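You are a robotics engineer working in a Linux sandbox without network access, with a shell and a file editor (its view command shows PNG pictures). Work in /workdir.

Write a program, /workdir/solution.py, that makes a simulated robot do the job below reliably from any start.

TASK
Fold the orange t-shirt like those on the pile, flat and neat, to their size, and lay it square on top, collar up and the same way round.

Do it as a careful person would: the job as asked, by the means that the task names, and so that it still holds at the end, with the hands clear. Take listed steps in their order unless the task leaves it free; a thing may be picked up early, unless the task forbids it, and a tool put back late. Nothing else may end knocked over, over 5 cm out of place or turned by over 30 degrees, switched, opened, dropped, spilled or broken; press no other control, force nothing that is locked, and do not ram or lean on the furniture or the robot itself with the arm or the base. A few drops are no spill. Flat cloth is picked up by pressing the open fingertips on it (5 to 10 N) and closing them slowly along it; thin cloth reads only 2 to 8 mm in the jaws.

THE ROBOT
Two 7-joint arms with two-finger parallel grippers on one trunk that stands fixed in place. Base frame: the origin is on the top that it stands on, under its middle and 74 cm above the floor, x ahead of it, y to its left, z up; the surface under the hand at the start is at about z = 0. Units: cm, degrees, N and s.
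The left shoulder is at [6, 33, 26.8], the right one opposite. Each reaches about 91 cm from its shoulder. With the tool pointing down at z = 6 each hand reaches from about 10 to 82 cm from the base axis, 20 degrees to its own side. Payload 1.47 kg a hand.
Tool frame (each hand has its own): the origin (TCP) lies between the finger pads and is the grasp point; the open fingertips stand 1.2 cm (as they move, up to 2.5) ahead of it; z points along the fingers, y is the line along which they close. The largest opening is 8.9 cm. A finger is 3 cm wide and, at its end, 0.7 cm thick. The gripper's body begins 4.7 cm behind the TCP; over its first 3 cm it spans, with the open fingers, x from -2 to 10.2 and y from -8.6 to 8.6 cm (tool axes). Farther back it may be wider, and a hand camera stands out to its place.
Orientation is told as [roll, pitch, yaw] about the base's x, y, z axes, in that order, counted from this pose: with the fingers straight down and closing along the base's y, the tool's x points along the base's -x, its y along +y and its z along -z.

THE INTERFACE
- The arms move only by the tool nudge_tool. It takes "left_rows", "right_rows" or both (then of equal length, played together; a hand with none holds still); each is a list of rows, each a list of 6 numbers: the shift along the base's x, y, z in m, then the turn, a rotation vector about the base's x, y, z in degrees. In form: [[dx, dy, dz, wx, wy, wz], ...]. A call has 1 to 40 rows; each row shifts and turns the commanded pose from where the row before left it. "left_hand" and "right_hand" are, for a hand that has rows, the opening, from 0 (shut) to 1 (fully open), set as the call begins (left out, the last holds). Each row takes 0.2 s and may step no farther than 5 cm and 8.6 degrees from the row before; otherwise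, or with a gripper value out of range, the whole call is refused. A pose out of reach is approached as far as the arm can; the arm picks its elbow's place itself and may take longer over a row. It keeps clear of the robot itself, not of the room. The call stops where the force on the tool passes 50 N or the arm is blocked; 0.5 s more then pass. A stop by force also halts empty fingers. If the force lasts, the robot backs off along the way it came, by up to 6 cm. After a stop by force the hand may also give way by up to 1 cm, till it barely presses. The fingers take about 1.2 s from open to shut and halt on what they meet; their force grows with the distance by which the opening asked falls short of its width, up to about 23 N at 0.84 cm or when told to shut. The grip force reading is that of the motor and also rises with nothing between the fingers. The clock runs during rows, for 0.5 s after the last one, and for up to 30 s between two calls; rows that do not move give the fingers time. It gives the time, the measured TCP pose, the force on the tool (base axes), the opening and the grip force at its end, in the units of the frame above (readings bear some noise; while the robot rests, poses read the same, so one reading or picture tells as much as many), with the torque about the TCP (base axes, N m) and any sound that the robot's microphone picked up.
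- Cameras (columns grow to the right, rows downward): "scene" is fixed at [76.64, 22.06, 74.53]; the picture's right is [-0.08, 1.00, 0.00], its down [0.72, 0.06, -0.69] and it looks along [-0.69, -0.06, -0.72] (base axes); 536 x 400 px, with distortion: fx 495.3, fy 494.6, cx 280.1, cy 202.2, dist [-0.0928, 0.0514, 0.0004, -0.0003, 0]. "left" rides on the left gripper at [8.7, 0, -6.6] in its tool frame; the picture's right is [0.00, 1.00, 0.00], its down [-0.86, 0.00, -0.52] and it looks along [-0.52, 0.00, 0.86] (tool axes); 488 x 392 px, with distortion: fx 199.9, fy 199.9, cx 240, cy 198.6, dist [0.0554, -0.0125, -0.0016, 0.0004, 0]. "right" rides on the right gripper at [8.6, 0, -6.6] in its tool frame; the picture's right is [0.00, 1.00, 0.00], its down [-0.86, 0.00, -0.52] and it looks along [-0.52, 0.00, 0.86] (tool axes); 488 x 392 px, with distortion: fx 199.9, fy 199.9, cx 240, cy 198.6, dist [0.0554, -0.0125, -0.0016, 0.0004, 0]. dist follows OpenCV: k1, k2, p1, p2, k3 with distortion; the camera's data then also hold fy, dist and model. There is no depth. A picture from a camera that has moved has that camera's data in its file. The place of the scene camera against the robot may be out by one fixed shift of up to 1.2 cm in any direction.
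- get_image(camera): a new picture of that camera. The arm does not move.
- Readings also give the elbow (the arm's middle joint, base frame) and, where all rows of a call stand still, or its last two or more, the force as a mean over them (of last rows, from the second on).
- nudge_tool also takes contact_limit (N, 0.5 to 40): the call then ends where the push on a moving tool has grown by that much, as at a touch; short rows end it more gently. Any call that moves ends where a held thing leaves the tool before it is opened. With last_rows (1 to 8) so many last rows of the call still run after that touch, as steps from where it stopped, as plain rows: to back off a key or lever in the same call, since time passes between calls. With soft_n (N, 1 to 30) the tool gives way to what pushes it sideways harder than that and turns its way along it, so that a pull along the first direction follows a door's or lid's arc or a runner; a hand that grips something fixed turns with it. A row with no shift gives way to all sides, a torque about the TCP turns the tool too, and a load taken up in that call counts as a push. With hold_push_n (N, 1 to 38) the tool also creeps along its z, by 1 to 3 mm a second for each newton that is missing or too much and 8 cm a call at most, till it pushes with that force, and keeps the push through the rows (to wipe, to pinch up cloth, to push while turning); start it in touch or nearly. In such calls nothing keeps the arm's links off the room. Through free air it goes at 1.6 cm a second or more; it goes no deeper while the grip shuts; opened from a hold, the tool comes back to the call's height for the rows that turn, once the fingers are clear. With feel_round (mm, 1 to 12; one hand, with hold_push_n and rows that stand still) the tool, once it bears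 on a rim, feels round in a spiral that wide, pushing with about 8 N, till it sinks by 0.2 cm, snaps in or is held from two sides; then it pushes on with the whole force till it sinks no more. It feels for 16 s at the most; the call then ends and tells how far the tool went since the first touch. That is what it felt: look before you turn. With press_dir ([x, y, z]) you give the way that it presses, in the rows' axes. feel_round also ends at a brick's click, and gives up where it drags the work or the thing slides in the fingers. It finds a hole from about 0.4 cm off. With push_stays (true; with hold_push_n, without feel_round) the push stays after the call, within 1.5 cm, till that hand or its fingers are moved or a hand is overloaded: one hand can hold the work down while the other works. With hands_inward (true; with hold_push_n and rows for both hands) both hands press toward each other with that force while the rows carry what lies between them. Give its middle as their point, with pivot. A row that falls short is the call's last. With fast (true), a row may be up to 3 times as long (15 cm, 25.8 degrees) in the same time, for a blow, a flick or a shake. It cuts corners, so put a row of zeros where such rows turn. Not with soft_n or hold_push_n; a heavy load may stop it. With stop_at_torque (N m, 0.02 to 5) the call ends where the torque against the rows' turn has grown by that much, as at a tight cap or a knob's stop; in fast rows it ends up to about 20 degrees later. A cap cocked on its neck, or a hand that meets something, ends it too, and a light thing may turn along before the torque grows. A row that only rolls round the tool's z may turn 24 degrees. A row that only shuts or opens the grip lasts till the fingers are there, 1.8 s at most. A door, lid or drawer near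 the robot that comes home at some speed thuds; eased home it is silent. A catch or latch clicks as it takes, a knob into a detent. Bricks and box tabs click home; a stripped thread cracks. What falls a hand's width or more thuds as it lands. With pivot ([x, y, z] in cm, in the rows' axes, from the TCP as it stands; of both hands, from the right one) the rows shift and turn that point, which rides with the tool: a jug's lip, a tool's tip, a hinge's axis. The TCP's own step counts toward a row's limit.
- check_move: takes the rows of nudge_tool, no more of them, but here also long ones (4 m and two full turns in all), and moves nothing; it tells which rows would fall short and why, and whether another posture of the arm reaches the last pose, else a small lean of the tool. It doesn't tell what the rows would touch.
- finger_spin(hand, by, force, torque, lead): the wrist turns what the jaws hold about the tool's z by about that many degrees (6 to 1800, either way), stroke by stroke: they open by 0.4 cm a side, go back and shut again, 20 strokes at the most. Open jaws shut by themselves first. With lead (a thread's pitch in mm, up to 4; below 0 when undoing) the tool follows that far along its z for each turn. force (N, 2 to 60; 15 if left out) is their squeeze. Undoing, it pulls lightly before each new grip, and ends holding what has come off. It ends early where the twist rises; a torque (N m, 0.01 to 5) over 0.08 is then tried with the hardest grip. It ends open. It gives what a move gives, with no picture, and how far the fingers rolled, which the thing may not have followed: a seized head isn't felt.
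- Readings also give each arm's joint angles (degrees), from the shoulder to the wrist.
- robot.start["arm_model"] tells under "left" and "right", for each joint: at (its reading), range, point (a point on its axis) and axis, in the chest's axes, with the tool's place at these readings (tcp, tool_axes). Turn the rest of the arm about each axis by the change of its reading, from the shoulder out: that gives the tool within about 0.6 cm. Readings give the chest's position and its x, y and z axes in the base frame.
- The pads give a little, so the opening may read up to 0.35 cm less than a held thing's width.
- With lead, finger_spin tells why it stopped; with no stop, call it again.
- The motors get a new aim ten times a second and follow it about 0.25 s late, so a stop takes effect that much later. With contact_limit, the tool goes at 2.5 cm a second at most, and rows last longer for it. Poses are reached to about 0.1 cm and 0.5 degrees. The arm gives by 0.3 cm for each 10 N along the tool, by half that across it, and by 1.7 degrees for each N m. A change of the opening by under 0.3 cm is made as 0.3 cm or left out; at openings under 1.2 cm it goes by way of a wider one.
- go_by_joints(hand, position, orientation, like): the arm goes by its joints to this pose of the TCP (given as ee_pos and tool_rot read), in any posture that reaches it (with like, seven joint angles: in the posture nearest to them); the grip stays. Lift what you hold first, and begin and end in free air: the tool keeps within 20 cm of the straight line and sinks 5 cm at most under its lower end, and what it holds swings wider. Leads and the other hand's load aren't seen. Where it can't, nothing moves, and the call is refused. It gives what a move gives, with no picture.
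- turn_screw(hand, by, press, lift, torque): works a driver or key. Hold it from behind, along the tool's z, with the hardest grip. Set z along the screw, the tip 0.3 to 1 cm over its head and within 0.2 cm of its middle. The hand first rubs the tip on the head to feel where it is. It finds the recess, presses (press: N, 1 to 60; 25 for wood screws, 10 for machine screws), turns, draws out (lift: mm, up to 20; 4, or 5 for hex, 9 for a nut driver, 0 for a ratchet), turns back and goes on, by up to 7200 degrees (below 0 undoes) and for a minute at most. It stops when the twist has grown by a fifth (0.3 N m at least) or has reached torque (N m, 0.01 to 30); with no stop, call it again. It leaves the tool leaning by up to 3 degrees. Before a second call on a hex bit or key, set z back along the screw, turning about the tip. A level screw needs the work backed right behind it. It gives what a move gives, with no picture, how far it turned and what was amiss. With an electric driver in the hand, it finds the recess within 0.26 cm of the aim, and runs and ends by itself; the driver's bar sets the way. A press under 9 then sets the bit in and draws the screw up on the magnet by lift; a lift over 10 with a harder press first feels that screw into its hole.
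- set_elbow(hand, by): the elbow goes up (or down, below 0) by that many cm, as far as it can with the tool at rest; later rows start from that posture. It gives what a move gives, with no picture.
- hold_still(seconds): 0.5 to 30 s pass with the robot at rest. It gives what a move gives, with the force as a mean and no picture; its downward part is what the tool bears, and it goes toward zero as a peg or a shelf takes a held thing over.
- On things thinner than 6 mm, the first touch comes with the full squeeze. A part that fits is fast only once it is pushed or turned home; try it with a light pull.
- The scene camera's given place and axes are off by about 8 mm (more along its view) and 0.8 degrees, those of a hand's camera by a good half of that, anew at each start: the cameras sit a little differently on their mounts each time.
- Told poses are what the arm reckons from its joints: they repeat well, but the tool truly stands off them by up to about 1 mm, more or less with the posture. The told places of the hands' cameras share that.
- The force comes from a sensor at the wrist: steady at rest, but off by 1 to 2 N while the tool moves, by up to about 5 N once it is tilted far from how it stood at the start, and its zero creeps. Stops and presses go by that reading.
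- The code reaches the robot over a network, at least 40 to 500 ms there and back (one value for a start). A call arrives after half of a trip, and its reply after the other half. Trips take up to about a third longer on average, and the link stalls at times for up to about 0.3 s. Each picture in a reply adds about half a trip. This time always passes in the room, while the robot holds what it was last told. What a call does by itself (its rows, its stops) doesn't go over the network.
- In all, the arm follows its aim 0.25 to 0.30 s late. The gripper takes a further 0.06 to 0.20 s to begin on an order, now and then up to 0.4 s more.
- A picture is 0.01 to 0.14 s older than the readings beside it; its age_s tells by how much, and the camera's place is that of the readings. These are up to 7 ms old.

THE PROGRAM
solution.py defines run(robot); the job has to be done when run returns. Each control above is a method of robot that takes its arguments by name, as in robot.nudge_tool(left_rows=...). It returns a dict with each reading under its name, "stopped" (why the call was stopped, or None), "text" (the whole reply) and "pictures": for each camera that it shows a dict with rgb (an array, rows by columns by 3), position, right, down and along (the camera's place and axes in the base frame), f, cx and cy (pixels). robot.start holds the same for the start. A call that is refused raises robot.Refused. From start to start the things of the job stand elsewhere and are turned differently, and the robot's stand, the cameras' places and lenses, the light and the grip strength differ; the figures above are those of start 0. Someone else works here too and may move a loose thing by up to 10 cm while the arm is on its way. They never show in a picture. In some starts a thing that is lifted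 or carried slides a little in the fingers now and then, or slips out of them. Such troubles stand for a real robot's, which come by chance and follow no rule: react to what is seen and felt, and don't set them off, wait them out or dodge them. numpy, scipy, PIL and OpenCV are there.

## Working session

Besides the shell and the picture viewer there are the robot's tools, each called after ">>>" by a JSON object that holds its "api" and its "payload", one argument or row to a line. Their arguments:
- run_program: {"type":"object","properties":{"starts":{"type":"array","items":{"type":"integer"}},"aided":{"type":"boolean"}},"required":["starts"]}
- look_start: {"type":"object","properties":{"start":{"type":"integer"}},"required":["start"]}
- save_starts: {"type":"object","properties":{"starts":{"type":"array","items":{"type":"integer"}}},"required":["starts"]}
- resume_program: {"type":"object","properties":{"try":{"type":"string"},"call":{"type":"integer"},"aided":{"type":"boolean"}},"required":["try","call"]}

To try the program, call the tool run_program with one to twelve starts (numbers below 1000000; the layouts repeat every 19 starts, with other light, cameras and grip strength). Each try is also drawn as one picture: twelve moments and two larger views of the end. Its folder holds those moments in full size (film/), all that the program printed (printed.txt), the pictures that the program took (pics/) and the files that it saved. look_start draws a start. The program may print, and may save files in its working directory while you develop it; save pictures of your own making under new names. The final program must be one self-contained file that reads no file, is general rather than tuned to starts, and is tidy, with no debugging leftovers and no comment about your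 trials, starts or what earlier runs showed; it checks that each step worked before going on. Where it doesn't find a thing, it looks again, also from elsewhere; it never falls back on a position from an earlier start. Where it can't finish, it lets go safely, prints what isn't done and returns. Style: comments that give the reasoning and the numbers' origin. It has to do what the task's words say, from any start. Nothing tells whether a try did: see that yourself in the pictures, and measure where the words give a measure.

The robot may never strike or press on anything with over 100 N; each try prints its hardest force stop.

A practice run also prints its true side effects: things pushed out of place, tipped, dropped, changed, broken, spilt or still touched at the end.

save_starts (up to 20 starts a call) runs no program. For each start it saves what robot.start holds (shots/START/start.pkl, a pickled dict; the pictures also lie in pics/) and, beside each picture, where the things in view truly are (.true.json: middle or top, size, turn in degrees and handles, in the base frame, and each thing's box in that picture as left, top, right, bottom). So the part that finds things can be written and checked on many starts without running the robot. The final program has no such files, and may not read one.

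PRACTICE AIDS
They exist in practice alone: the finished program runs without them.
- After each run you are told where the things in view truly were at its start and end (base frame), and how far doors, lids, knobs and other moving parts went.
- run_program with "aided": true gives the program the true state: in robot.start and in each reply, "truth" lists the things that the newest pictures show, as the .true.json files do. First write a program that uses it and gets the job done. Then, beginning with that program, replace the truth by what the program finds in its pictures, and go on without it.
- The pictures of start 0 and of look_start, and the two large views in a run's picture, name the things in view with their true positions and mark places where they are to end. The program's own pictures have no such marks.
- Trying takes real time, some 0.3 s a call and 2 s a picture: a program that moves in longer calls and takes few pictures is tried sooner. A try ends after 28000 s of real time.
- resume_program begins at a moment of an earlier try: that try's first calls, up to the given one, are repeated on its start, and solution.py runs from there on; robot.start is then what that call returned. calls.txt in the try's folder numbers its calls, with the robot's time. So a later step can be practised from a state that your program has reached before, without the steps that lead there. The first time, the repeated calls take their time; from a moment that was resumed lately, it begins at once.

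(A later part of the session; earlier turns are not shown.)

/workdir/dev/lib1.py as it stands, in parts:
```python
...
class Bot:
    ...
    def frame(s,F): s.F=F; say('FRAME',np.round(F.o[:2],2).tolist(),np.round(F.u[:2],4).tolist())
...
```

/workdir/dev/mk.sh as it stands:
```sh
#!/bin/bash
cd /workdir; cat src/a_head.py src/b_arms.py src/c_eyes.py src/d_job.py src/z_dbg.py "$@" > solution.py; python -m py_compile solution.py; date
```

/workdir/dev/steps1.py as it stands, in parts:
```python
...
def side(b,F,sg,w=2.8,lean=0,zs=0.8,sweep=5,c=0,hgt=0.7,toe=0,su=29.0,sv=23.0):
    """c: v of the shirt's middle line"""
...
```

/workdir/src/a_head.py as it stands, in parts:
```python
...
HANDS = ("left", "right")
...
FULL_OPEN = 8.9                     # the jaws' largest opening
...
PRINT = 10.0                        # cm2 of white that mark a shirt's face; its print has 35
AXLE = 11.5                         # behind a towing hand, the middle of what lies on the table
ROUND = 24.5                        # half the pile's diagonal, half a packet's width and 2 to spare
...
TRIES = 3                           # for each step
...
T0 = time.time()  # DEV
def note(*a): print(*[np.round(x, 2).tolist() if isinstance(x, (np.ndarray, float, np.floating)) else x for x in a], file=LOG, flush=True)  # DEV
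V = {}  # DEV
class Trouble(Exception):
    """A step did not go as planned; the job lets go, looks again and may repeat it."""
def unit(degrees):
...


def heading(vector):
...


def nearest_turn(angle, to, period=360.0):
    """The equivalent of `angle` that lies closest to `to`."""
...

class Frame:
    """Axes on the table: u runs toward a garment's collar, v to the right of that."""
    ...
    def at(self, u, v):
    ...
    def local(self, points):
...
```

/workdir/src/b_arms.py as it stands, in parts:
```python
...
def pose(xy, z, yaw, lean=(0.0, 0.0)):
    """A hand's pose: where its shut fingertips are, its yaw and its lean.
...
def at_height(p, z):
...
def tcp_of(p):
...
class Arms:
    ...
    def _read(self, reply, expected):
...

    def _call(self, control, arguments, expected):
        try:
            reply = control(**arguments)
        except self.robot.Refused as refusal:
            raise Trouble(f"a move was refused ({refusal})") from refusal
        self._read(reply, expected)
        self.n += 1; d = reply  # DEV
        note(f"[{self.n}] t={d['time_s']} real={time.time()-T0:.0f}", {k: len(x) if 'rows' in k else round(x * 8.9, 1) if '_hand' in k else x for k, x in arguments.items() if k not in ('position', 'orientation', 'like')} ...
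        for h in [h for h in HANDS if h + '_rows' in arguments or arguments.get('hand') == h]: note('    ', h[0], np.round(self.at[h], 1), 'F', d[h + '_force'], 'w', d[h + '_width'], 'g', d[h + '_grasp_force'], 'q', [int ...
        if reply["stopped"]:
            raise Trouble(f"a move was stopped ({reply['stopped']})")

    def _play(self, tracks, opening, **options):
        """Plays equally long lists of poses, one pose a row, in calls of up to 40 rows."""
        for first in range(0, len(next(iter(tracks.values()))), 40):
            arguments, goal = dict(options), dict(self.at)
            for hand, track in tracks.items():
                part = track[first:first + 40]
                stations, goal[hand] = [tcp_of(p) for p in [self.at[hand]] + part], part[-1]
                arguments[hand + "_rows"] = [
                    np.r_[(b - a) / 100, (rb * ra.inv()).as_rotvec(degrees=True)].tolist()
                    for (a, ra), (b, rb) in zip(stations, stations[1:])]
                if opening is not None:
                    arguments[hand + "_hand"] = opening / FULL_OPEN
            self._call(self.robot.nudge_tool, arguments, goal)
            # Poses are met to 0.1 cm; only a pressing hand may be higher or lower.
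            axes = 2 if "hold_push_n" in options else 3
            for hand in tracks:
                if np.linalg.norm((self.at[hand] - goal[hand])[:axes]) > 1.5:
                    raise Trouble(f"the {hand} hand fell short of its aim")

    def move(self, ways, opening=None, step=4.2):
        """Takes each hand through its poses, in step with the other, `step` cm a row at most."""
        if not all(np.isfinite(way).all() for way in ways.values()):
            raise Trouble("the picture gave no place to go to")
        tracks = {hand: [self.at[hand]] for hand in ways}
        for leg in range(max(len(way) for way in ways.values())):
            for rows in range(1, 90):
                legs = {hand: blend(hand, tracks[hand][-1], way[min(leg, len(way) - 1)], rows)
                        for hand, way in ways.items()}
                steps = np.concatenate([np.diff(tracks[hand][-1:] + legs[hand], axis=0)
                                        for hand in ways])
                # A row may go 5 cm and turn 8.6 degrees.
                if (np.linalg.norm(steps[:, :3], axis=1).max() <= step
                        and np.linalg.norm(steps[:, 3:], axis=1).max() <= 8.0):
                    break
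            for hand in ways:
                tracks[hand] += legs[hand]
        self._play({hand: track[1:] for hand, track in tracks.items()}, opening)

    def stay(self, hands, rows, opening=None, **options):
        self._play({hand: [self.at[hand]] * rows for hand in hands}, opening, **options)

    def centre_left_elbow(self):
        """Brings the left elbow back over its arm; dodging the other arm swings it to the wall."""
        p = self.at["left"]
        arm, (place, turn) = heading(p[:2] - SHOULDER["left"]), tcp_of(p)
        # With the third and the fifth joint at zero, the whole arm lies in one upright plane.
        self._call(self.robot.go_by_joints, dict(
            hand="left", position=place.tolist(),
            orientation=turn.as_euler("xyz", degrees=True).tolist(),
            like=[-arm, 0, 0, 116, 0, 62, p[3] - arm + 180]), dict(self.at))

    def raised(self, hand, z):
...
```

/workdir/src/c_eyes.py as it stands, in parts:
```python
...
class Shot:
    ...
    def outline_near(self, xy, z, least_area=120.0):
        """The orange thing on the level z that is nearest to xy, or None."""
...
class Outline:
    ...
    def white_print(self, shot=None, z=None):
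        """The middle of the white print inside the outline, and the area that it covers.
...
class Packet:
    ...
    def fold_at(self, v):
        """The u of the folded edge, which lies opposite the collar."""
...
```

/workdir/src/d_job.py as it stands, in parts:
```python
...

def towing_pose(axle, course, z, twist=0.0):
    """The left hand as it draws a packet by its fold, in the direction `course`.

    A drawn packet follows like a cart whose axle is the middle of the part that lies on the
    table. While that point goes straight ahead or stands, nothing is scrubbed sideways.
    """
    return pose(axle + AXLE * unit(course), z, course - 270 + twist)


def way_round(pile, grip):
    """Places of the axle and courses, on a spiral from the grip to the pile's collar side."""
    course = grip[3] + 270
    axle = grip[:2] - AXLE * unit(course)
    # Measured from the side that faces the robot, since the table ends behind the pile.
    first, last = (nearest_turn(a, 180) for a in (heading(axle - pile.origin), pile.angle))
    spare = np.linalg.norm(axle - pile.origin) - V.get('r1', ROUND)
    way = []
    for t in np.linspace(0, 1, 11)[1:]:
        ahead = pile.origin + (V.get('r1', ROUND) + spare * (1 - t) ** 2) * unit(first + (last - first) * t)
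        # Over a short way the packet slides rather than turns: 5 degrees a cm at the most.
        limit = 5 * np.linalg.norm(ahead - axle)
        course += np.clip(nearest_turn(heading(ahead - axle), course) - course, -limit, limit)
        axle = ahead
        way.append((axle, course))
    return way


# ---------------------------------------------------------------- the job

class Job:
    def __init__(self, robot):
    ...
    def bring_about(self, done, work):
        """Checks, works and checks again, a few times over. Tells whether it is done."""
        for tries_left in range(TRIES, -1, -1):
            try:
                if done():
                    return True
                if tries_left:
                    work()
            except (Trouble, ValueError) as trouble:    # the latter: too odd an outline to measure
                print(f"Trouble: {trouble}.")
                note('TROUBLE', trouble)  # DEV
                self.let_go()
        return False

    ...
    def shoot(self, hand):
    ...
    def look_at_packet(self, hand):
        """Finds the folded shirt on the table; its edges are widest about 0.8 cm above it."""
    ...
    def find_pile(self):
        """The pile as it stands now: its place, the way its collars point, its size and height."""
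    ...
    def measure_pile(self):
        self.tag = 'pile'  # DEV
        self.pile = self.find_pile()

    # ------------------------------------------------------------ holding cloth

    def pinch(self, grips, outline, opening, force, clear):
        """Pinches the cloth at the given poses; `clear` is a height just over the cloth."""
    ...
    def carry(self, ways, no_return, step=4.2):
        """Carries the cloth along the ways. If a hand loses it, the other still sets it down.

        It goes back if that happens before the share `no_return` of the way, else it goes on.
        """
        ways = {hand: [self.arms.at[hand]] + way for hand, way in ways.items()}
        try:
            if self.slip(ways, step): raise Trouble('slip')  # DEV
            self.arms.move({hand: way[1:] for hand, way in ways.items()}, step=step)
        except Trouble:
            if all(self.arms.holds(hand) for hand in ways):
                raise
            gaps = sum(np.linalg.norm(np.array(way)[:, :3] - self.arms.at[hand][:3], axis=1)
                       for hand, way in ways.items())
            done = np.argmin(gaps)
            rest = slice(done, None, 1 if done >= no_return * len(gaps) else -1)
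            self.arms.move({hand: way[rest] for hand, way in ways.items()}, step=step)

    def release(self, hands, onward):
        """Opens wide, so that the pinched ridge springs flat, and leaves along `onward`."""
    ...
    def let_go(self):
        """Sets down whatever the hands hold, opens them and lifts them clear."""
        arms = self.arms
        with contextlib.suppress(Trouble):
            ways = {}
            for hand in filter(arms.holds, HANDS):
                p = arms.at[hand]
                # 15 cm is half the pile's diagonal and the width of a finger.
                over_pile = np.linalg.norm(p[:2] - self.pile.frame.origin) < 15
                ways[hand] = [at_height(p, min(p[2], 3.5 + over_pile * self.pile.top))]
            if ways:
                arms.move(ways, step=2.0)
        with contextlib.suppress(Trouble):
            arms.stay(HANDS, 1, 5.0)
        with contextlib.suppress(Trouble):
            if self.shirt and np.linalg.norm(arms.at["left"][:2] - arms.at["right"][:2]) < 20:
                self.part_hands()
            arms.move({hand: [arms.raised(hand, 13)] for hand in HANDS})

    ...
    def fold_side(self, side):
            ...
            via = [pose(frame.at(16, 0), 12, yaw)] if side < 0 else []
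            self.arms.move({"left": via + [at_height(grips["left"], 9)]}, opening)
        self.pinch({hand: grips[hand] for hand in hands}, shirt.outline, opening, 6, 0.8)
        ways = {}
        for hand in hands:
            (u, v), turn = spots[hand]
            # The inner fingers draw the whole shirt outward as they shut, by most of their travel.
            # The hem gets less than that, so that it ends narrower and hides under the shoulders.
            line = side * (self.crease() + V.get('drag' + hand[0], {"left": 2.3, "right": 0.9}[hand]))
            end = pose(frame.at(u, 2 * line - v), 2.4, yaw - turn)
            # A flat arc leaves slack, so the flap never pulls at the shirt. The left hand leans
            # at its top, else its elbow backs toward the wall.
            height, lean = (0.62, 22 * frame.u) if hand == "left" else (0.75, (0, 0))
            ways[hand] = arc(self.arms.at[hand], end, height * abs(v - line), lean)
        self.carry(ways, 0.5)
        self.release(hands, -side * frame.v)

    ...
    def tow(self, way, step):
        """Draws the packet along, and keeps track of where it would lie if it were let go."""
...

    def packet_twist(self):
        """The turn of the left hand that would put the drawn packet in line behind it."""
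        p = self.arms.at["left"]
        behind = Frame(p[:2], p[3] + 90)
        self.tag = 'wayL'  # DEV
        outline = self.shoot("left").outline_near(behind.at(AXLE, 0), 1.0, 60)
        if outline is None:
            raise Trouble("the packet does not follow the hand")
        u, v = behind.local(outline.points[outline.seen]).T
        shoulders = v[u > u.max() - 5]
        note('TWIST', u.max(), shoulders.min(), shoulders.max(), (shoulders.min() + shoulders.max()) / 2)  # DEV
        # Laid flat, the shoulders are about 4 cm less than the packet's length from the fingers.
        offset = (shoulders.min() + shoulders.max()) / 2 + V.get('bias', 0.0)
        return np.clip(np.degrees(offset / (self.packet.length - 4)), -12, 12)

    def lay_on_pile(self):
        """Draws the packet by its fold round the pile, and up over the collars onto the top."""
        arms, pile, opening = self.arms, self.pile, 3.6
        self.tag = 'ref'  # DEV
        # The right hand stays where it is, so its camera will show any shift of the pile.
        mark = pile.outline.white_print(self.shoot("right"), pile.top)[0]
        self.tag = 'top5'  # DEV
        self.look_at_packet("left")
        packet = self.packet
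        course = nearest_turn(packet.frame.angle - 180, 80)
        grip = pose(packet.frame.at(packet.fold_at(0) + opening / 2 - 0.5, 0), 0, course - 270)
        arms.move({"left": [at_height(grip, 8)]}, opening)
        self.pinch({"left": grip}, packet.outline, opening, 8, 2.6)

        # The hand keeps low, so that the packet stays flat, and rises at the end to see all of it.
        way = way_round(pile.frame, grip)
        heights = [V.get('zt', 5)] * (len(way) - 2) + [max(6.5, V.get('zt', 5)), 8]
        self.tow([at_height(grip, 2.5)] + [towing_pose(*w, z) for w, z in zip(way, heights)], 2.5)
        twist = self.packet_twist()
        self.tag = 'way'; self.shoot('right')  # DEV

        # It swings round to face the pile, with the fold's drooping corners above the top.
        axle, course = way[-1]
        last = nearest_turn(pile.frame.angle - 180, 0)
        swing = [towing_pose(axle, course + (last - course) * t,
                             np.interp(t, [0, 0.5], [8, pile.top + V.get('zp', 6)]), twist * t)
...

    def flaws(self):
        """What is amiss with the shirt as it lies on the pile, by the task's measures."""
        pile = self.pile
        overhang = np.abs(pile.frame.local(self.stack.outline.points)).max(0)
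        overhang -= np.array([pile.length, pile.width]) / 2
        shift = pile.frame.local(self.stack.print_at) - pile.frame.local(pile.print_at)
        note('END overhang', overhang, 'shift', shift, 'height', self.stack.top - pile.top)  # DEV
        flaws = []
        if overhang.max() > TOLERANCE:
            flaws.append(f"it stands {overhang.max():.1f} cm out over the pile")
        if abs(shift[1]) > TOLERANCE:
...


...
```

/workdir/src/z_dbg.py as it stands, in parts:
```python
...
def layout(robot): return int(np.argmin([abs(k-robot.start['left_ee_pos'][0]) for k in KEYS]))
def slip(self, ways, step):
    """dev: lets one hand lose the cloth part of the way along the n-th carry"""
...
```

View /workdir/tmp/b.png

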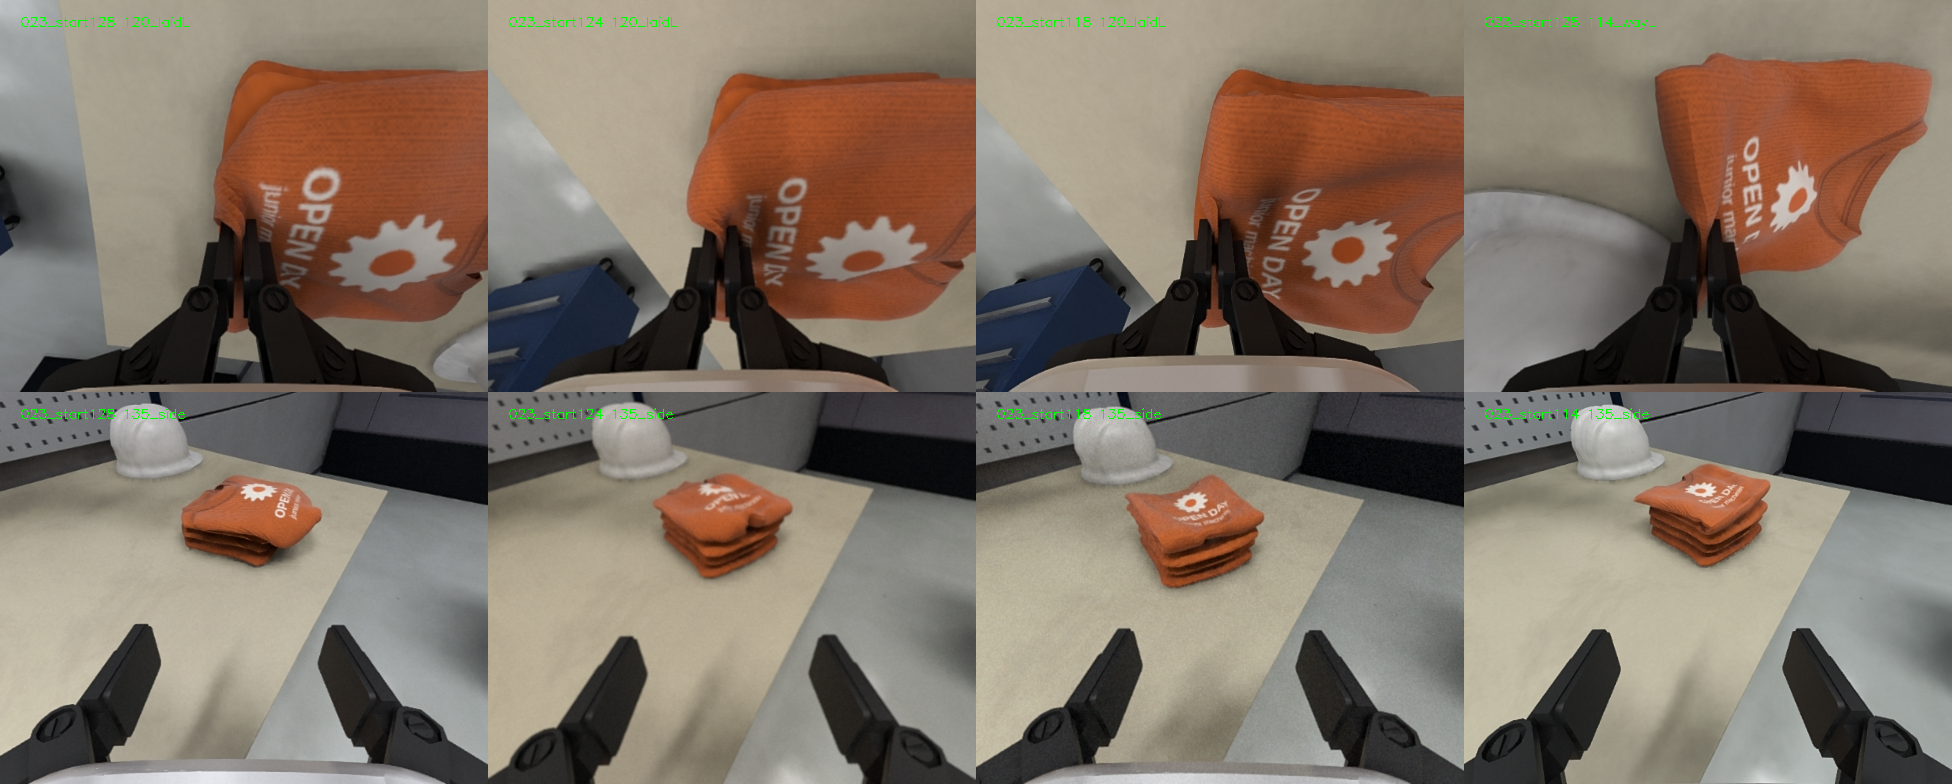

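```bash
cd /workdir && python - <<'E'
s=open('/workdir/src/b_arms.py').read()
a=s.index('    def _call(self'); b=s.index('    def move(self')
s=s[:a]+'''    def _call(self, control, arguments, expected):
        """Tells whether the call was carried out. A refused one may have been broken off on its
        way, so the hands' poses are then read anew."""
        try:
            reply, carried_out = control(**arguments), True
        except self.robot.Refused as refusal:
            print(f"A move was refused: {refusal}.")
            note('REFUSED', refusal)  # DEV
            reply, carried_out = self.robot.hold_still(seconds=0.5), False
        self._read(reply, expected)
        self.n += 1; d = reply  # DEV
        note(f"[{self.n}] t={d['time_s']} real={time.time()-T0:.0f}", {k: len(x) if 'rows' in k else round(x * 8.9, 1) if '_hand' in k else x for k, x in arguments.items() if k not in ('position', 'orientation', 'like')}, d['stopped'] or '', *[l for l in d['text'].split('\\n') if 'reach' in l or 'short' in l or 'sound' in l or 'heard' in l])  # DEV
        for h in [h for h in HANDS if h + '_rows' in arguments or arguments.get('hand') == h]: note('    ', h[0], np.round(self.at[h], 1), 'F', d[h + '_force'], 'w', d[h + '_width'], 'g', d[h + '_grasp_force'], 'q', [int(q) for q in d[h + '_joint angles']])  # DEV
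        if reply["stopped"]:
            raise Trouble(f"a move was stopped ({reply['stopped']})")
        return carried_out

    def progress(self, ways):
        """The index of those poses, on equally long ways, that the hands are nearest to."""
        return np.argmin(sum(np.linalg.norm(np.array(way) - self.at[hand], axis=1)
                             for hand, way in ways.items()))

    def _nudge(self, tracks, opening, options):
        """One call with a pose a row. If it is broken off, the rest is sent again."""
        goal = {**self.at, **{hand: track[-1] for hand, track in tracks.items()}}
        for _ in range(TRIES):
            arguments = dict(options)
            for hand, track in tracks.items():
                stations = [tcp_of(p) for p in [self.at[hand]] + track]
                arguments[hand + "_rows"] = [
                    np.r_[(b - a) / 100, (rb * ra.inv()).as_rotvec(degrees=True)].tolist()
                    for (a, ra), (b, rb) in zip(stations, stations[1:])]
                if opening is not None:
                    arguments[hand + "_hand"] = opening / FULL_OPEN
            if self._call(self.robot.nudge_tool, arguments, goal):
                break
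            done = self.progress(tracks)
            tracks = {hand: track[done:] for hand, track in tracks.items()}
        else:
            raise Trouble("a move was refused again and again")
        # Poses are met to 0.1 cm; only a pressing hand may be higher or lower.
        axes = 2 if "hold_push_n" in options else 3
        for hand in tracks:
            if np.linalg.norm((self.at[hand] - goal[hand])[:axes]) > 1.5:
                raise Trouble(f"the {hand} hand fell short of its aim")

'''+s[b:]
s=s.replace('''        self._play({hand: track[1:] for hand, track in tracks.items()}, opening)

    def stay(self, hands, rows, opening=None, **options):
        self._play({hand: [self.at[hand]] * rows for hand in hands}, opening, **options)
''','''        # A call takes 40 rows. Cloth is carried in shorter ones, as long ones may be broken off.
        rows, most = len(tracks[next(iter(ways))]) - 1, 12 if any(map(self.holds, ways)) else 40
        for part in np.array_split(np.arange(1, rows + 1), np.ceil(rows / most)):
            self._nudge({hand: [track[i] for i in part] for hand, track in tracks.items()},
                        opening, {})

    def stay(self, hands, rows, opening=None, **options):
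        self._nudge({hand: [self.at[hand]] * rows for hand in hands}, opening, options)
''')
s=s.replace('''        self._call(self.robot.go_by_joints, dict(
            hand="left", position=place.tolist(),
            orientation=turn.as_euler("xyz", degrees=True).tolist(),
            like=[-arm, 0, 0, 116, 0, 62, p[3] - arm + 180]), dict(self.at))
''','''        arguments = dict(hand="left", position=place.tolist(),
                         orientation=turn.as_euler("xyz", degrees=True).tolist(),
                         like=[-arm, 0, 0, 116, 0, 62, p[3] - arm + 180])
        if not self._call(self.robot.go_by_joints, arguments, dict(self.at)):
            raise Trouble("the left elbow could not be brought back")
''')
open('/workdir/src/b_arms.py','w').write(s)

s=open('/workdir/src/d_job.py').read()
s=s.replace('''            gaps = sum(np.linalg.norm(np.array(way)[:, :3] - self.arms.at[hand][:3], axis=1)
                       for hand, way in ways.items())
            done = np.argmin(gaps)
            rest = slice(done, None, 1 if done >= no_return * len(gaps) else -1)
''','''            done, count = self.arms.progress(ways), len(next(iter(ways.values())))
            rest = slice(done, None, 1 if done >= no_return * count else -1)
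''')
s=s.replace("except (Trouble, ValueError) as trouble:    # the latter: too odd an outline to measure","""# An outline that is too odd to be measured raises ValueError.
            except (Trouble, ValueError, self.robot.Refused) as trouble:""")
s=s.replace("contextlib.suppress(Trouble)","contextlib.suppress(Trouble, self.robot.Refused)")
s=s.replace('{"left": 2.3, "right": 0.9}','{"left": 2.15, "right": 0.9}')
s=s.replace('''        self.pile = self.find_pile()

''','''        self.pile = self.find_pile()
        picked(self)  # DEV

''')
a=s.index('def towing_pose'); b=s.index('# ---------------------------------------------------------------- the job')
s=s[:a]+'''def towing_pose(axle, course, z, twist=0.0):
    """The left hand as it draws a packet by its fold, in the direction `course`.

    A drawn packet follows like a cart whose axle is the middle of the part that lies on the
    table. While that point goes straight ahead or stands, nothing is scrubbed sideways.
    """
    return pose(axle + V.get('d', AXLE) * unit(course), z, course - 270 + twist)


def way_round(pile, grip):
    """Places of the axle and courses, on a spiral from the grip to the pile's collar side."""
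    course = grip[3] + 270
    axle = grip[:2] - V.get('d', AXLE) * unit(course)
    R = V.get('R', 0); ua = np.sqrt((ROUND - R) ** 2 - R ** 2)  # DEV
    # Measured from the side that faces the robot, since the table ends behind the pile.
    first, last = (nearest_turn(a, 180) for a in (heading(axle - pile.origin), pile.angle))
    last += np.degrees(np.arctan2(R, ua))  # DEV
    spare = np.linalg.norm(axle - pile.origin) - ROUND
    way = []
    for t in np.linspace(0, 1, 11)[1:]:
        ahead = pile.origin + (ROUND + spare * (1 - t) ** 2) * unit(first + (last - first) * t)
        # Over a short way the packet slides rather than turns: 5 degrees a cm at the most.
        limit = 5 * np.linalg.norm(ahead - axle)
        course += np.clip(nearest_turn(heading(ahead - axle), course) - course, -limit, limit)
        axle = ahead
        way.append((axle, course))
    return way


'''+s[b:]
a=s.index('    def packet_twist'); b=s.index('    def flaws')
s=s[:a]+'''    def packet_twist(self):
        """The turn of the left hand that would put the drawn packet in line behind it."""
        p = self.arms.at["left"]
        behind = Frame(p[:2], p[3] + 90)
        outline = self.shoot("left").outline_near(behind.at(AXLE, 0), 1.0, 60)
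        if outline is None:
            raise Trouble("the packet does not follow the hand")
        u, v = behind.local(outline.points[outline.seen]).T
        shoulders = v[u > u.max() - 5]
        note('TWIST', self.tag, u.max(), shoulders.min(), shoulders.max(), (shoulders.min() + shoulders.max()) / 2)  # DEV
        # Laid flat, the shoulders are about 4 cm less than the packet's length from the fingers.
        offset = (shoulders.min() + shoulders.max()) / 2 + V.get('bias', 0.0)
        return np.clip(np.degrees(offset / (self.packet.length - 4)), -12, 12)

    def lay_on_pile(self):
        """Draws the packet by its fold round the pile, and up over the collars onto the top."""
        arms, pile, opening = self.arms, self.pile, 3.6
        self.tag = 'ref'  # DEV
        # The right hand stays where it is, so its camera will show any shift of the pile.
        mark = pile.outline.white_print(self.shoot("right"), pile.top)[0]
        self.tag = 'top5'  # DEV
        self.look_at_packet("left")
        packet = self.packet
        course = nearest_turn(packet.frame.angle - 180, 80)
        grip = pose(packet.frame.at(packet.fold_at(0) + opening / 2 - 0.5, 0), 0, course - 270)
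        arms.move({"left": [at_height(grip, 8)]}, opening)
        self.pinch({"left": grip}, packet.outline, opening, 8, 2.6)

        # The hand keeps low, so that the packet stays flat.
        way, low = way_round(pile.frame, grip), V.get('zt', 5)
        self.tow([at_height(grip, 2.5)] + [towing_pose(*w, low) for w in way], 2.5)
        self.tag = 'wayL'  # DEV
        twist = self.packet_twist()

        # It swings round to face the pile.
        axle, course = way[-1]
        last = nearest_turn(pile.frame.angle - 180, 0)
        R = V.get('R', 0); centre = axle + R * unit(course - 90)  # DEV
        swing = [towing_pose(centre + R * unit(course + (last - course) * t + 90), course + (last - course) * t,
                             np.interp(t, [0.4, 0.8], [low, V.get('zp', low)]), twist * t)
                 for t in np.linspace(0, 1, 7)]
        self.tow(swing[1:], 2.0)
        self.tag = 'edge'  # DEV
        shift = pile.outline.white_print(self.shoot("right"), pile.top)[0] - mark
        note('STILL', shift)  # DEV
        self.tag = 'edgeL'; self.packet_twist()  # DEV
        if np.linalg.norm(shift) > 1.2:
            self.tow(swing[-2::-1], 2.0)
            raise Trouble("the pile no longer stands where it was seen")

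        # Held high, the packet hardly rubs on the top shirt, which would slide along. The fingers
        # end as far inside the pile's edge as they hold the packet inside its fold.
        end = V.get('end', 1.3) - pile.length / 2
        zc = V.get('zc', 7.5)  # DEV
        if not R: self.tow([pose(pile.frame.at(pile.length / 2 + 2.5, 0), pile.top + 2.5, last - 270 + twist)], 1.6); self.tag = 'riseL'; self.packet_twist()  # DEV
        self.tow([pose(pile.frame.at(u, 0), pile.top + z, last - 270 + twist) for u, z in [(pile.length / 2 - 3, V.get('zb', 5.5)), (1, zc)]], 1.6)  # DEV
        self.tag = 'mid'; self.shoot('right'); self.tag = 'midL'; self.shoot('left')  # DEV
        stations = [(end + 3.4, 4.5), (end, V.get('ze', 2.2))]
        self.tow([pose(pile.frame.at(u, 0), pile.top + z, last - 270 + twist)
                  for u, z in stations], 1.6)
        self.F0 = pile.frame; self.tag = 'laidL'; self.shoot('left')  # DEV
        self.release(["left"], -V.get('out', 0.3) * pile.frame.u)

'''+s[b:]
open('/workdir/src/d_job.py','w').write(s)
s=open('/workdir/src/a_head.py').read()
s=s.replace("AXLE = 11.5 ","AXLE = 10.0 ")
open('/workdir/src/a_head.py','w').write(s)
s=open('/workdir/src/z_dbg.py').read()
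a=s.index('KEYS='); b=s.index('def slip')
s=s[:a]+'''LAY=np.array([[65.9,45.1,124],[66.7,46,110],[63.5,45,133],[68.2,40.9,116],[59.7,40.7,109],[61.9,43.8,107],[63.3,38.9,104],[63,44.6,155],[65.7,46.2,125],[64.7,41.3,147],[63.7,42.6,116],[64.2,40.9,108],[65,47.5,145],[59.8,35,167],[64.7,44.4,146],[62.2,41.4,167],[63.7,44.5,152],[60.5,44.2,143],[64.7,46.8,128]])
HEM=np.array([138,143,140,138,127,135,139,146,133,137,140,138,135,136,136,138,130,141,137])
VARS={}
def picked(j):
    k=int(np.argmin(np.linalg.norm(LAY-np.r_[j.pile.frame.origin,j.pile.frame.angle%360],axis=1)+abs(HEM-j.shirt.frame.angle)))
    V.update(VARS.get(k,{})); note('VAR',k,V)
def setup(j): pass
'''+s[b:]
open('/workdir/src/z_dbg.py','w').write(s)
E
cat > tmp/r.py <<'E'
for k in (8,9,13): VARS[k]=dict(zt=5)
for k in (10,14,1): VARS[k]=dict(zt=3.5,d=9.5)
for k in (11,18,12): VARS[k]=dict(zt=6.5,d=10.5,ze=2.8)
for k in (2,16,5): VARS[k]=dict(zt=5,R=4,zp=8)
E
dev/mk.sh tmp/r.py; python -c "print([133+k for k in (8,9,13,10,14,1,11,18,12,2,16,5)])"
```

```text
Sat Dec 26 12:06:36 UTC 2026
[141, 142, 146, 143, 147, 134, 144, 151, 145, 135, 149, 138]
```

>>> {"api": "run_program", "payload": {
  "starts": [141,142,146,143,147,134,144,151,145,135,149,138],
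  "aided": true
}}

```text
start 141: the program ran to its end; ended at 248 s after 147 calls; force stops 0; side effects: none; picture: runs/024_start141/film.png
truly, at the start (base frame, cm): orange t-shirt middle [34.3, 15.1, 0.2], its own corners (two of the hem, then the upper outer ends) [[59.2, 10.4, 0.2], [37.2, -10.1, 0.3], [10.5, 6.8, 0.3], [44.2, 38.2, 0.3]], the middle of its top edge [22.0, 28.3, 0.2], 100% lying open; folded orange t-shirt middle [65.7, 46.2, 5.1], turned 35.0 degrees; folded orange t-shirt middle [65.5, 46.8, 3.0], turned 37.0 degrees; folded orange t-shirt middle [65.5, 45.9, 1.0], turned 34.0 degrees
truly, at the end (base frame, cm): orange t-shirt middle [65.3, 46.2, 7.6], its own corners (two of the hem, then the upper outer ends) [[56.5, 50.3, 6.9], [62.6, 55.7, 6.7], [60.9, 44.7, 8.3], [66.8, 49.8, 7.5]], the middle of its top edge [57.4, 52.6, 6.8], 26% lying open; folded orange t-shirt middle [66.2, 45.3, 5.1], turned 38.0 degrees; folded orange t-shirt middle [65.6, 46.7, 3.0], turned 37.0 degrees; folded orange t-shirt middle [65.5, 45.9, 1.0], turned 34.0 degrees
The shirt lies folded on the pile.

start 142: the program ran to its end; ended at 261 s after 146 calls; force stops 0; side effects: none; picture: runs/024_start142/film.png
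truly, at the start (base frame, cm): orange t-shirt middle [32.3, 13.1, 0.2], its own corners (two of the hem, then the upper outer ends) [[57.6, 10.2, 0.2], [37.1, -11.9, 0.3], [9.2, 3.1, 0.3], [40.6, 36.8, 0.3]], the middle of its top edge [19.1, 25.3, 0.2], 100% lying open; folded orange t-shirt middle [64.7, 41.3, 5.1], turned 57.0 degrees; folded orange t-shirt middle [64.1, 41.5, 3.0], turned 58.0 degrees
truly, at the end (base frame, cm): orange t-shirt middle [65.6, 40.8, 7.5], its own corners (two of the hem, then the upper outer ends) [[57.6, 41.7, 6.9], [62.4, 48.3, 7.0], [62.1, 42.9, 7.8], [66.2, 44.4, 8.2]], the middle of its top edge [55.1, 44.5, 6.1], 30% lying open; folded orange t-shirt middle [64.9, 41.1, 5.1], turned 57.0 degrees; folded orange t-shirt middle [64.1, 41.5, 3.0], turned 58.0 degrees; folded orange t-shirt middle [64.3, 40.7, 1.0], turned 56.0 degrees
The shirt lies folded on the pile.

start 146: the program ran to its end; ended at 254 s after 150 calls; force stops 0; side effects: none; picture: runs/024_start146/film.png
truly, at the start (base frame, cm): orange t-shirt middle [28.4, 13.6, 0.2], its own corners (two of the hem, then the upper outer ends) [[53.6, 10.2, 0.2], [32.7, -11.5, 0.3], [5.2, 4.0, 0.3], [37.1, 37.2, 0.3]], the middle of its top edge [15.5, 26.1, 0.2], 100% lying open; folded orange t-shirt middle [59.8, 35.0, 5.1], turned 77.0 degrees; folded orange t-shirt middle [59.7, 35.5, 3.0], turned 78.0 degrees; folded orange t-shirt middle [60.1, 34.7, 1.0], turned 75.0 degrees; hard hat middle [43.1, 84.2, 7.0], turned 125.0 degrees
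truly, at the end (base frame, cm): orange t-shirt middle [56.7, 35.0, 6.5], its own corners (two of the hem, then the upper outer ends) [[53.6, 34.8, 6.2], [59.4, 44.2, 6.5], [48.6, 35.1, 0.7], [49.5, 39.2, 5.0]], the middle of its top edge [46.5, 35.6, 0.6], 32% lying open; folded orange t-shirt middle [60.2, 34.9, 5.1], turned 77.0 degrees; folded orange t-shirt middle [59.7, 35.5, 3.0], turned 78.0 degrees; folded orange t-shirt middle [60.1, 34.7, 1.0], turned 75.0 degrees
Not done: the shirt is on the pile, but it stands 3.7 cm out over the pile and its middle line is 2.6 cm off the pile's.

start 143: the program ran to its end; ended at 239 s after 147 calls; force stops 0; side effects: none; picture: runs/024_start143/film.png
truly, at the start (base frame, cm): orange t-shirt middle [33.6, 15.4, 0.2], its own corners (two of the hem, then the upper outer ends) [[59.0, 13.8, 0.2], [39.5, -9.3, 0.3], [11.0, 4.3, 0.3], [40.7, 39.6, 0.3]], the middle of its top edge [19.8, 27.0, 0.2], 100% lying open; folded orange t-shirt middle [63.7, 42.5, 5.1], turned 26.0 degrees; folded orange t-shirt middle [63.8, 43.0, 3.0], turned 27.0 degrees
truly, at the end (base frame, cm): orange t-shirt middle [63.1, 43.9, 7.1], its own corners (two of the hem, then the upper outer ends) [[55.7, 47.1, 6.2], [67.6, 47.7, 6.6], [57.4, 50.1, 5.7], [62.6, 51.7, 6.7]], the middle of its top edge [58.0, 52.5, 2.3], 31% lying open; folded orange t-shirt middle [64.0, 41.9, 5.1], turned 27.0 degrees; folded orange t-shirt middle [63.8, 43.0, 3.0], turned 27.0 degrees; folded orange t-shirt middle [63.6, 42.1, 1.0], turned 25.0 degrees
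The shirt lies folded on the pile.

start 147: the program ran to its end; ended at 238 s after 146 calls; force stops 0; side effects: none; picture: runs/024_start147/film.png
truly, at the start (base frame, cm): orange t-shirt middle [31.1, 13.8, 0.2], its own corners (two of the hem, then the upper outer ends) [[56.3, 10.4, 0.2], [35.3, -11.2, 0.3], [7.8, 4.4, 0.3], [39.9, 37.4, 0.3]], the middle of its top edge [18.2, 26.4, 0.2], 100% lying open; folded orange t-shirt middle [64.6, 44.4, 5.1], turned 56.0 degrees; folded orange t-shirt middle [64.0, 44.6, 3.0], turned 57.0 degrees; folded orange t-shirt middle [64.2, 43.9, 1.0], turned 54.0 degrees
truly, at the end (base frame, cm): orange t-shirt middle [65.6, 44.0, 7.2], its own corners (two of the hem, then the upper outer ends) [[54.7, 46.9, 7.0], [59.2, 53.1, 7.1], [63.6, 40.4, 7.6], [68.1, 48.0, 7.4]], the middle of its top edge [57.6, 48.7, 6.9], 27% lying open; folded orange t-shirt middle [64.6, 44.4, 5.1], turned 56.0 degrees; folded orange t-shirt middle [64.0, 44.6, 3.0], turned 57.0 degrees; folded orange t-shirt middle [64.2, 43.9, 1.0], turned 54.0 degrees
The shirt lies folded on the pile.

start 134: the program ran to its end; ended at 288 s after 147 calls; force stops 0; side effects: none; picture: runs/024_start134/film.png
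truly, at the start (base frame, cm): orange t-shirt middle [30.2, 14.2, 0.2], its own corners (two of the hem, then the upper outer ends) [[55.7, 13.8, 0.2], [37.4, -10.2, 0.3], [8.2, 2.1, 0.3], [36.2, 38.7, 0.3]], the middle of its top edge [15.9, 25.2, 0.2], 100% lying open; folded orange t-shirt middle [66.7, 46.0, 5.1], turned 20.0 degrees; folded orange t-shirt middle [67.0, 46.4, 3.0], turned 21.0 degrees; folded orange t-shirt middle [66.7, 45.6, 1.0], turned 18.0 degrees
truly, at the end (base frame, cm): orange t-shirt middle [66.8, 45.3, 7.5], its own corners (two of the hem, then the upper outer ends) [[59.9, 51.2, 7.0], [67.4, 55.0, 6.7], [63.3, 45.7, 7.5], [69.1, 48.6, 7.3]], the middle of its top edge [62.6, 54.5, 5.9], 28% lying open; folded orange t-shirt middle [66.6, 45.3, 5.1], turned 24.0 degrees; folded orange t-shirt middle [67.0, 46.4, 3.0], turned 21.0 degrees; folded orange t-shirt middle [66.7, 45.6, 1.0], turned 18.0 degrees
The shirt lies folded on the pile.

start 144: the program ran to its end; ended at 251 s after 147 calls; force stops 0; side effects: none; picture: runs/024_start144/film.png
truly, at the start (base frame, cm): orange t-shirt middle [30.8, 15.2, 0.2], its own corners (two of the hem, then the upper outer ends) [[56.1, 12.8, 0.2], [36.1, -9.6, 0.3], [7.9, 4.8, 0.3], [38.6, 39.2, 0.3]], the middle of its top edge [17.4, 27.2, 0.2], 100% lying open; folded orange t-shirt middle [64.2, 40.9, 5.1], turned 18.0 degrees; folded orange t-shirt middle [64.6, 41.2, 3.0], turned 19.0 degrees; folded orange t-shirt middle [64.3, 40.5, 1.0], turned 16.0 degrees
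truly, at the end (base frame, cm): orange t-shirt middle [65.2, 40.1, 7.4], its own corners (two of the hem, then the upper outer ends) [[59.7, 47.9, 6.9], [67.5, 49.9, 6.8], [60.8, 41.3, 7.0], [68.4, 42.7, 7.7]], the middle of its top edge [62.7, 49.9, 6.3], 28% lying open; folded orange t-shirt middle [64.2, 40.9, 5.1], turned 18.0 degrees; folded orange t-shirt middle [64.6, 41.2, 3.0], turned 19.0 degrees; folded orange t-shirt middle [64.3, 40.5, 1.0], turned 16.0 degrees
The shirt lies folded on the pile.

start 151: the program ran to its end; ended at 235 s after 147 calls; force stops 0; side effects: none; picture: runs/024_start151/film.png
truly, at the start (base frame, cm): orange t-shirt middle [30.6, 14.5, 0.2], its own corners (two of the hem, then the upper outer ends) [[55.9, 11.7, 0.2], [35.5, -10.5, 0.3], [7.6, 4.4, 0.3], [38.7, 38.3, 0.3]], the middle of its top edge [17.4, 26.7, 0.2], 100% lying open; folded orange t-shirt middle [64.7, 46.8, 5.1], turned 38.0 degrees; folded orange t-shirt middle [64.6, 47.4, 3.0], turned 39.0 degrees; folded orange t-shirt middle [64.5, 46.5, 1.0], turned 36.0 degrees
truly, at the end (base frame, cm): orange t-shirt middle [65.5, 46.6, 7.6], its own corners (two of the hem, then the upper outer ends) [[55.9, 48.8, 6.5], [62.7, 54.9, 6.6], [60.9, 46.5, 8.2], [66.2, 51.0, 7.4]], the middle of its top edge [58.3, 54.0, 5.9], 27% lying open; folded orange t-shirt middle [65.2, 46.1, 5.1], turned 39.0 degrees; folded orange t-shirt middle [64.6, 47.4, 3.0], turned 39.0 degrees; folded orange t-shirt middle [64.5, 46.5, 1.0], turned 36.0 degrees
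The shirt lies folded on the pile.

start 145: the program ran to its end; ended at 190 s after 110 calls; force stops 0; side effects: none; picture: runs/024_start145/film.png
truly, at the start (base frame, cm): orange t-shirt middle [33.0, 12.6, 0.2], its own corners (two of the hem, then the upper outer ends) [[58.2, 8.6, 0.2], [36.7, -12.5, 0.3], [9.5, 3.7, 0.3], [42.3, 36.0, 0.3]], the middle of its top edge [20.4, 25.5, 0.2], 100% lying open; folded orange t-shirt middle [65.0, 47.5, 5.1], turned 55.0 degrees; folded orange t-shirt middle [64.4, 47.7, 3.0], turned 57.0 degrees; folded orange t-shirt middle [64.5, 46.9, 1.0], turned 54.0 degrees
truly, at the end (base frame, cm): orange t-shirt middle [47.9, 19.4, 1.1], its own corners (two of the hem, then the upper outer ends) [[58.0, 23.4, 0.2], [48.5, 8.4, 1.2], [51.4, 19.6, 1.1], [61.5, 19.3, 0.3]], the middle of its top edge [52.3, 8.3, 0.2], 39% lying open
Trouble: the shirt does not lie as a packet.
Trouble: the shirt does not lie as a packet.
Trouble: the shirt does not lie as a packet.
Not done: the shirt is not turned collar up, laid on the pile.

start 135: the program ran to its end; ended at 268 s after 145 calls; force stops 0; side effects: none; picture: runs/024_start135/film.png
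truly, at the start (base frame, cm): orange t-shirt middle [30.4, 15.2, 0.2], its own corners (two of the hem, then the upper outer ends) [[55.8, 13.8, 0.2], [36.6, -9.4, 0.3], [7.9, 3.9, 0.3], [37.2, 39.4, 0.3]], the middle of its top edge [16.5, 26.7, 0.2], 100% lying open; folded orange t-shirt middle [63.5, 45.1, 5.1], turned 43.0 degrees; folded orange t-shirt middle [63.2, 45.7, 3.0], turned 44.0 degrees; folded orange t-shirt middle [63.2, 44.8, 1.0], turned 42.0 degrees; hard hat middle [46.6, 87.7, 7.0], turned 125.0 degrees
truly, at the end (base frame, cm): orange t-shirt middle [64.6, 45.0, 7.7], its own corners (two of the hem, then the upper outer ends) [[55.8, 48.3, 7.9], [61.6, 54.6, 6.7], [61.0, 43.6, 8.8], [65.3, 46.7, 7.8]], the middle of its top edge [57.6, 51.1, 6.2], 25% lying open; folded orange t-shirt middle [63.8, 44.3, 5.1], turned 47.0 degrees; folded orange t-shirt middle [63.2, 45.6, 3.0], turned 45.0 degrees; folded orange t-shirt middle [63.2, 44.8, 1.0], turned 42.0 degrees
The shirt lies folded on the pile.

start 149: the program ran to its end; ended at 198 s after 110 calls; force stops 0; side effects: none; picture: runs/024_start149/film.png
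truly, at the start (base frame, cm): orange t-shirt middle [34.7, 16.0, 0.2], its own corners (two of the hem, then the upper outer ends) [[59.4, 10.1, 0.2], [36.4, -9.4, 0.3], [10.6, 8.9, 0.3], [45.7, 38.6, 0.3]], the middle of its top edge [23.1, 29.8, 0.2], 100% lying open; folded orange t-shirt middle [63.7, 44.5, 5.1], turned 62.0 degrees; folded orange t-shirt middle [63.1, 44.6, 3.0], turned 63.0 degrees; folded orange t-shirt middle [63.4, 43.9, 1.0], turned 60.0 degrees; hard hat middle [46.6, 87.7, 7.0], turned 125.0 degrees
truly, at the end (base frame, cm): orange t-shirt middle [46.1, 18.4, 1.1], its own corners (two of the hem, then the upper outer ends) [[56.4, 15.6, 1.1], [40.8, 14.7, 0.2], [43.6, 2.7, 0.2], [48.8, 16.0, 0.7]], the middle of its top edge [57.8, 12.2, 0.2], 42% lying open
Trouble: the shirt does not lie as a packet.
Trouble: the shirt does not lie as a packet.
Trouble: the shirt does not lie as a packet.
Not done: the shirt is not turned collar up, laid on the pile.

start 138: the program ran to its end; ended at 237 s after 146 calls; force stops 0; side effects: none; picture: runs/024_start138/film.png
truly, at the start (base frame, cm): orange t-shirt middle [33.1, 20.1, 0.2], its own corners (two of the hem, then the upper outer ends) [[58.2, 16.2, 0.2], [36.9, -5.1, 0.3], [9.7, 11.0, 0.3], [42.3, 43.5, 0.3]], the middle of its top edge [20.4, 32.8, 0.2], 100% lying open; folded orange t-shirt middle [61.9, 43.8, 5.1], turned 17.0 degrees; folded orange t-shirt middle [62.2, 44.1, 3.0], turned 18.0 degrees; folded orange t-shirt middle [61.9, 43.3, 1.0], turned 16.0 degrees
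truly, at the end (base frame, cm): orange t-shirt middle [62.6, 43.6, 7.6], its own corners (two of the hem, then the upper outer ends) [[55.6, 50.4, 7.8], [66.9, 53.9, 6.4], [59.7, 44.0, 8.4], [65.5, 46.3, 7.4]], the middle of its top edge [59.6, 52.7, 6.2], 27% lying open; folded orange t-shirt middle [61.7, 42.4, 5.1], turned 24.0 degrees; folded orange t-shirt middle [62.2, 44.1, 3.0], turned 19.0 degrees; folded orange t-shirt middle [61.9, 43.3, 1.0], turned 16.0 degrees
The shirt lies folded on the pile.
```

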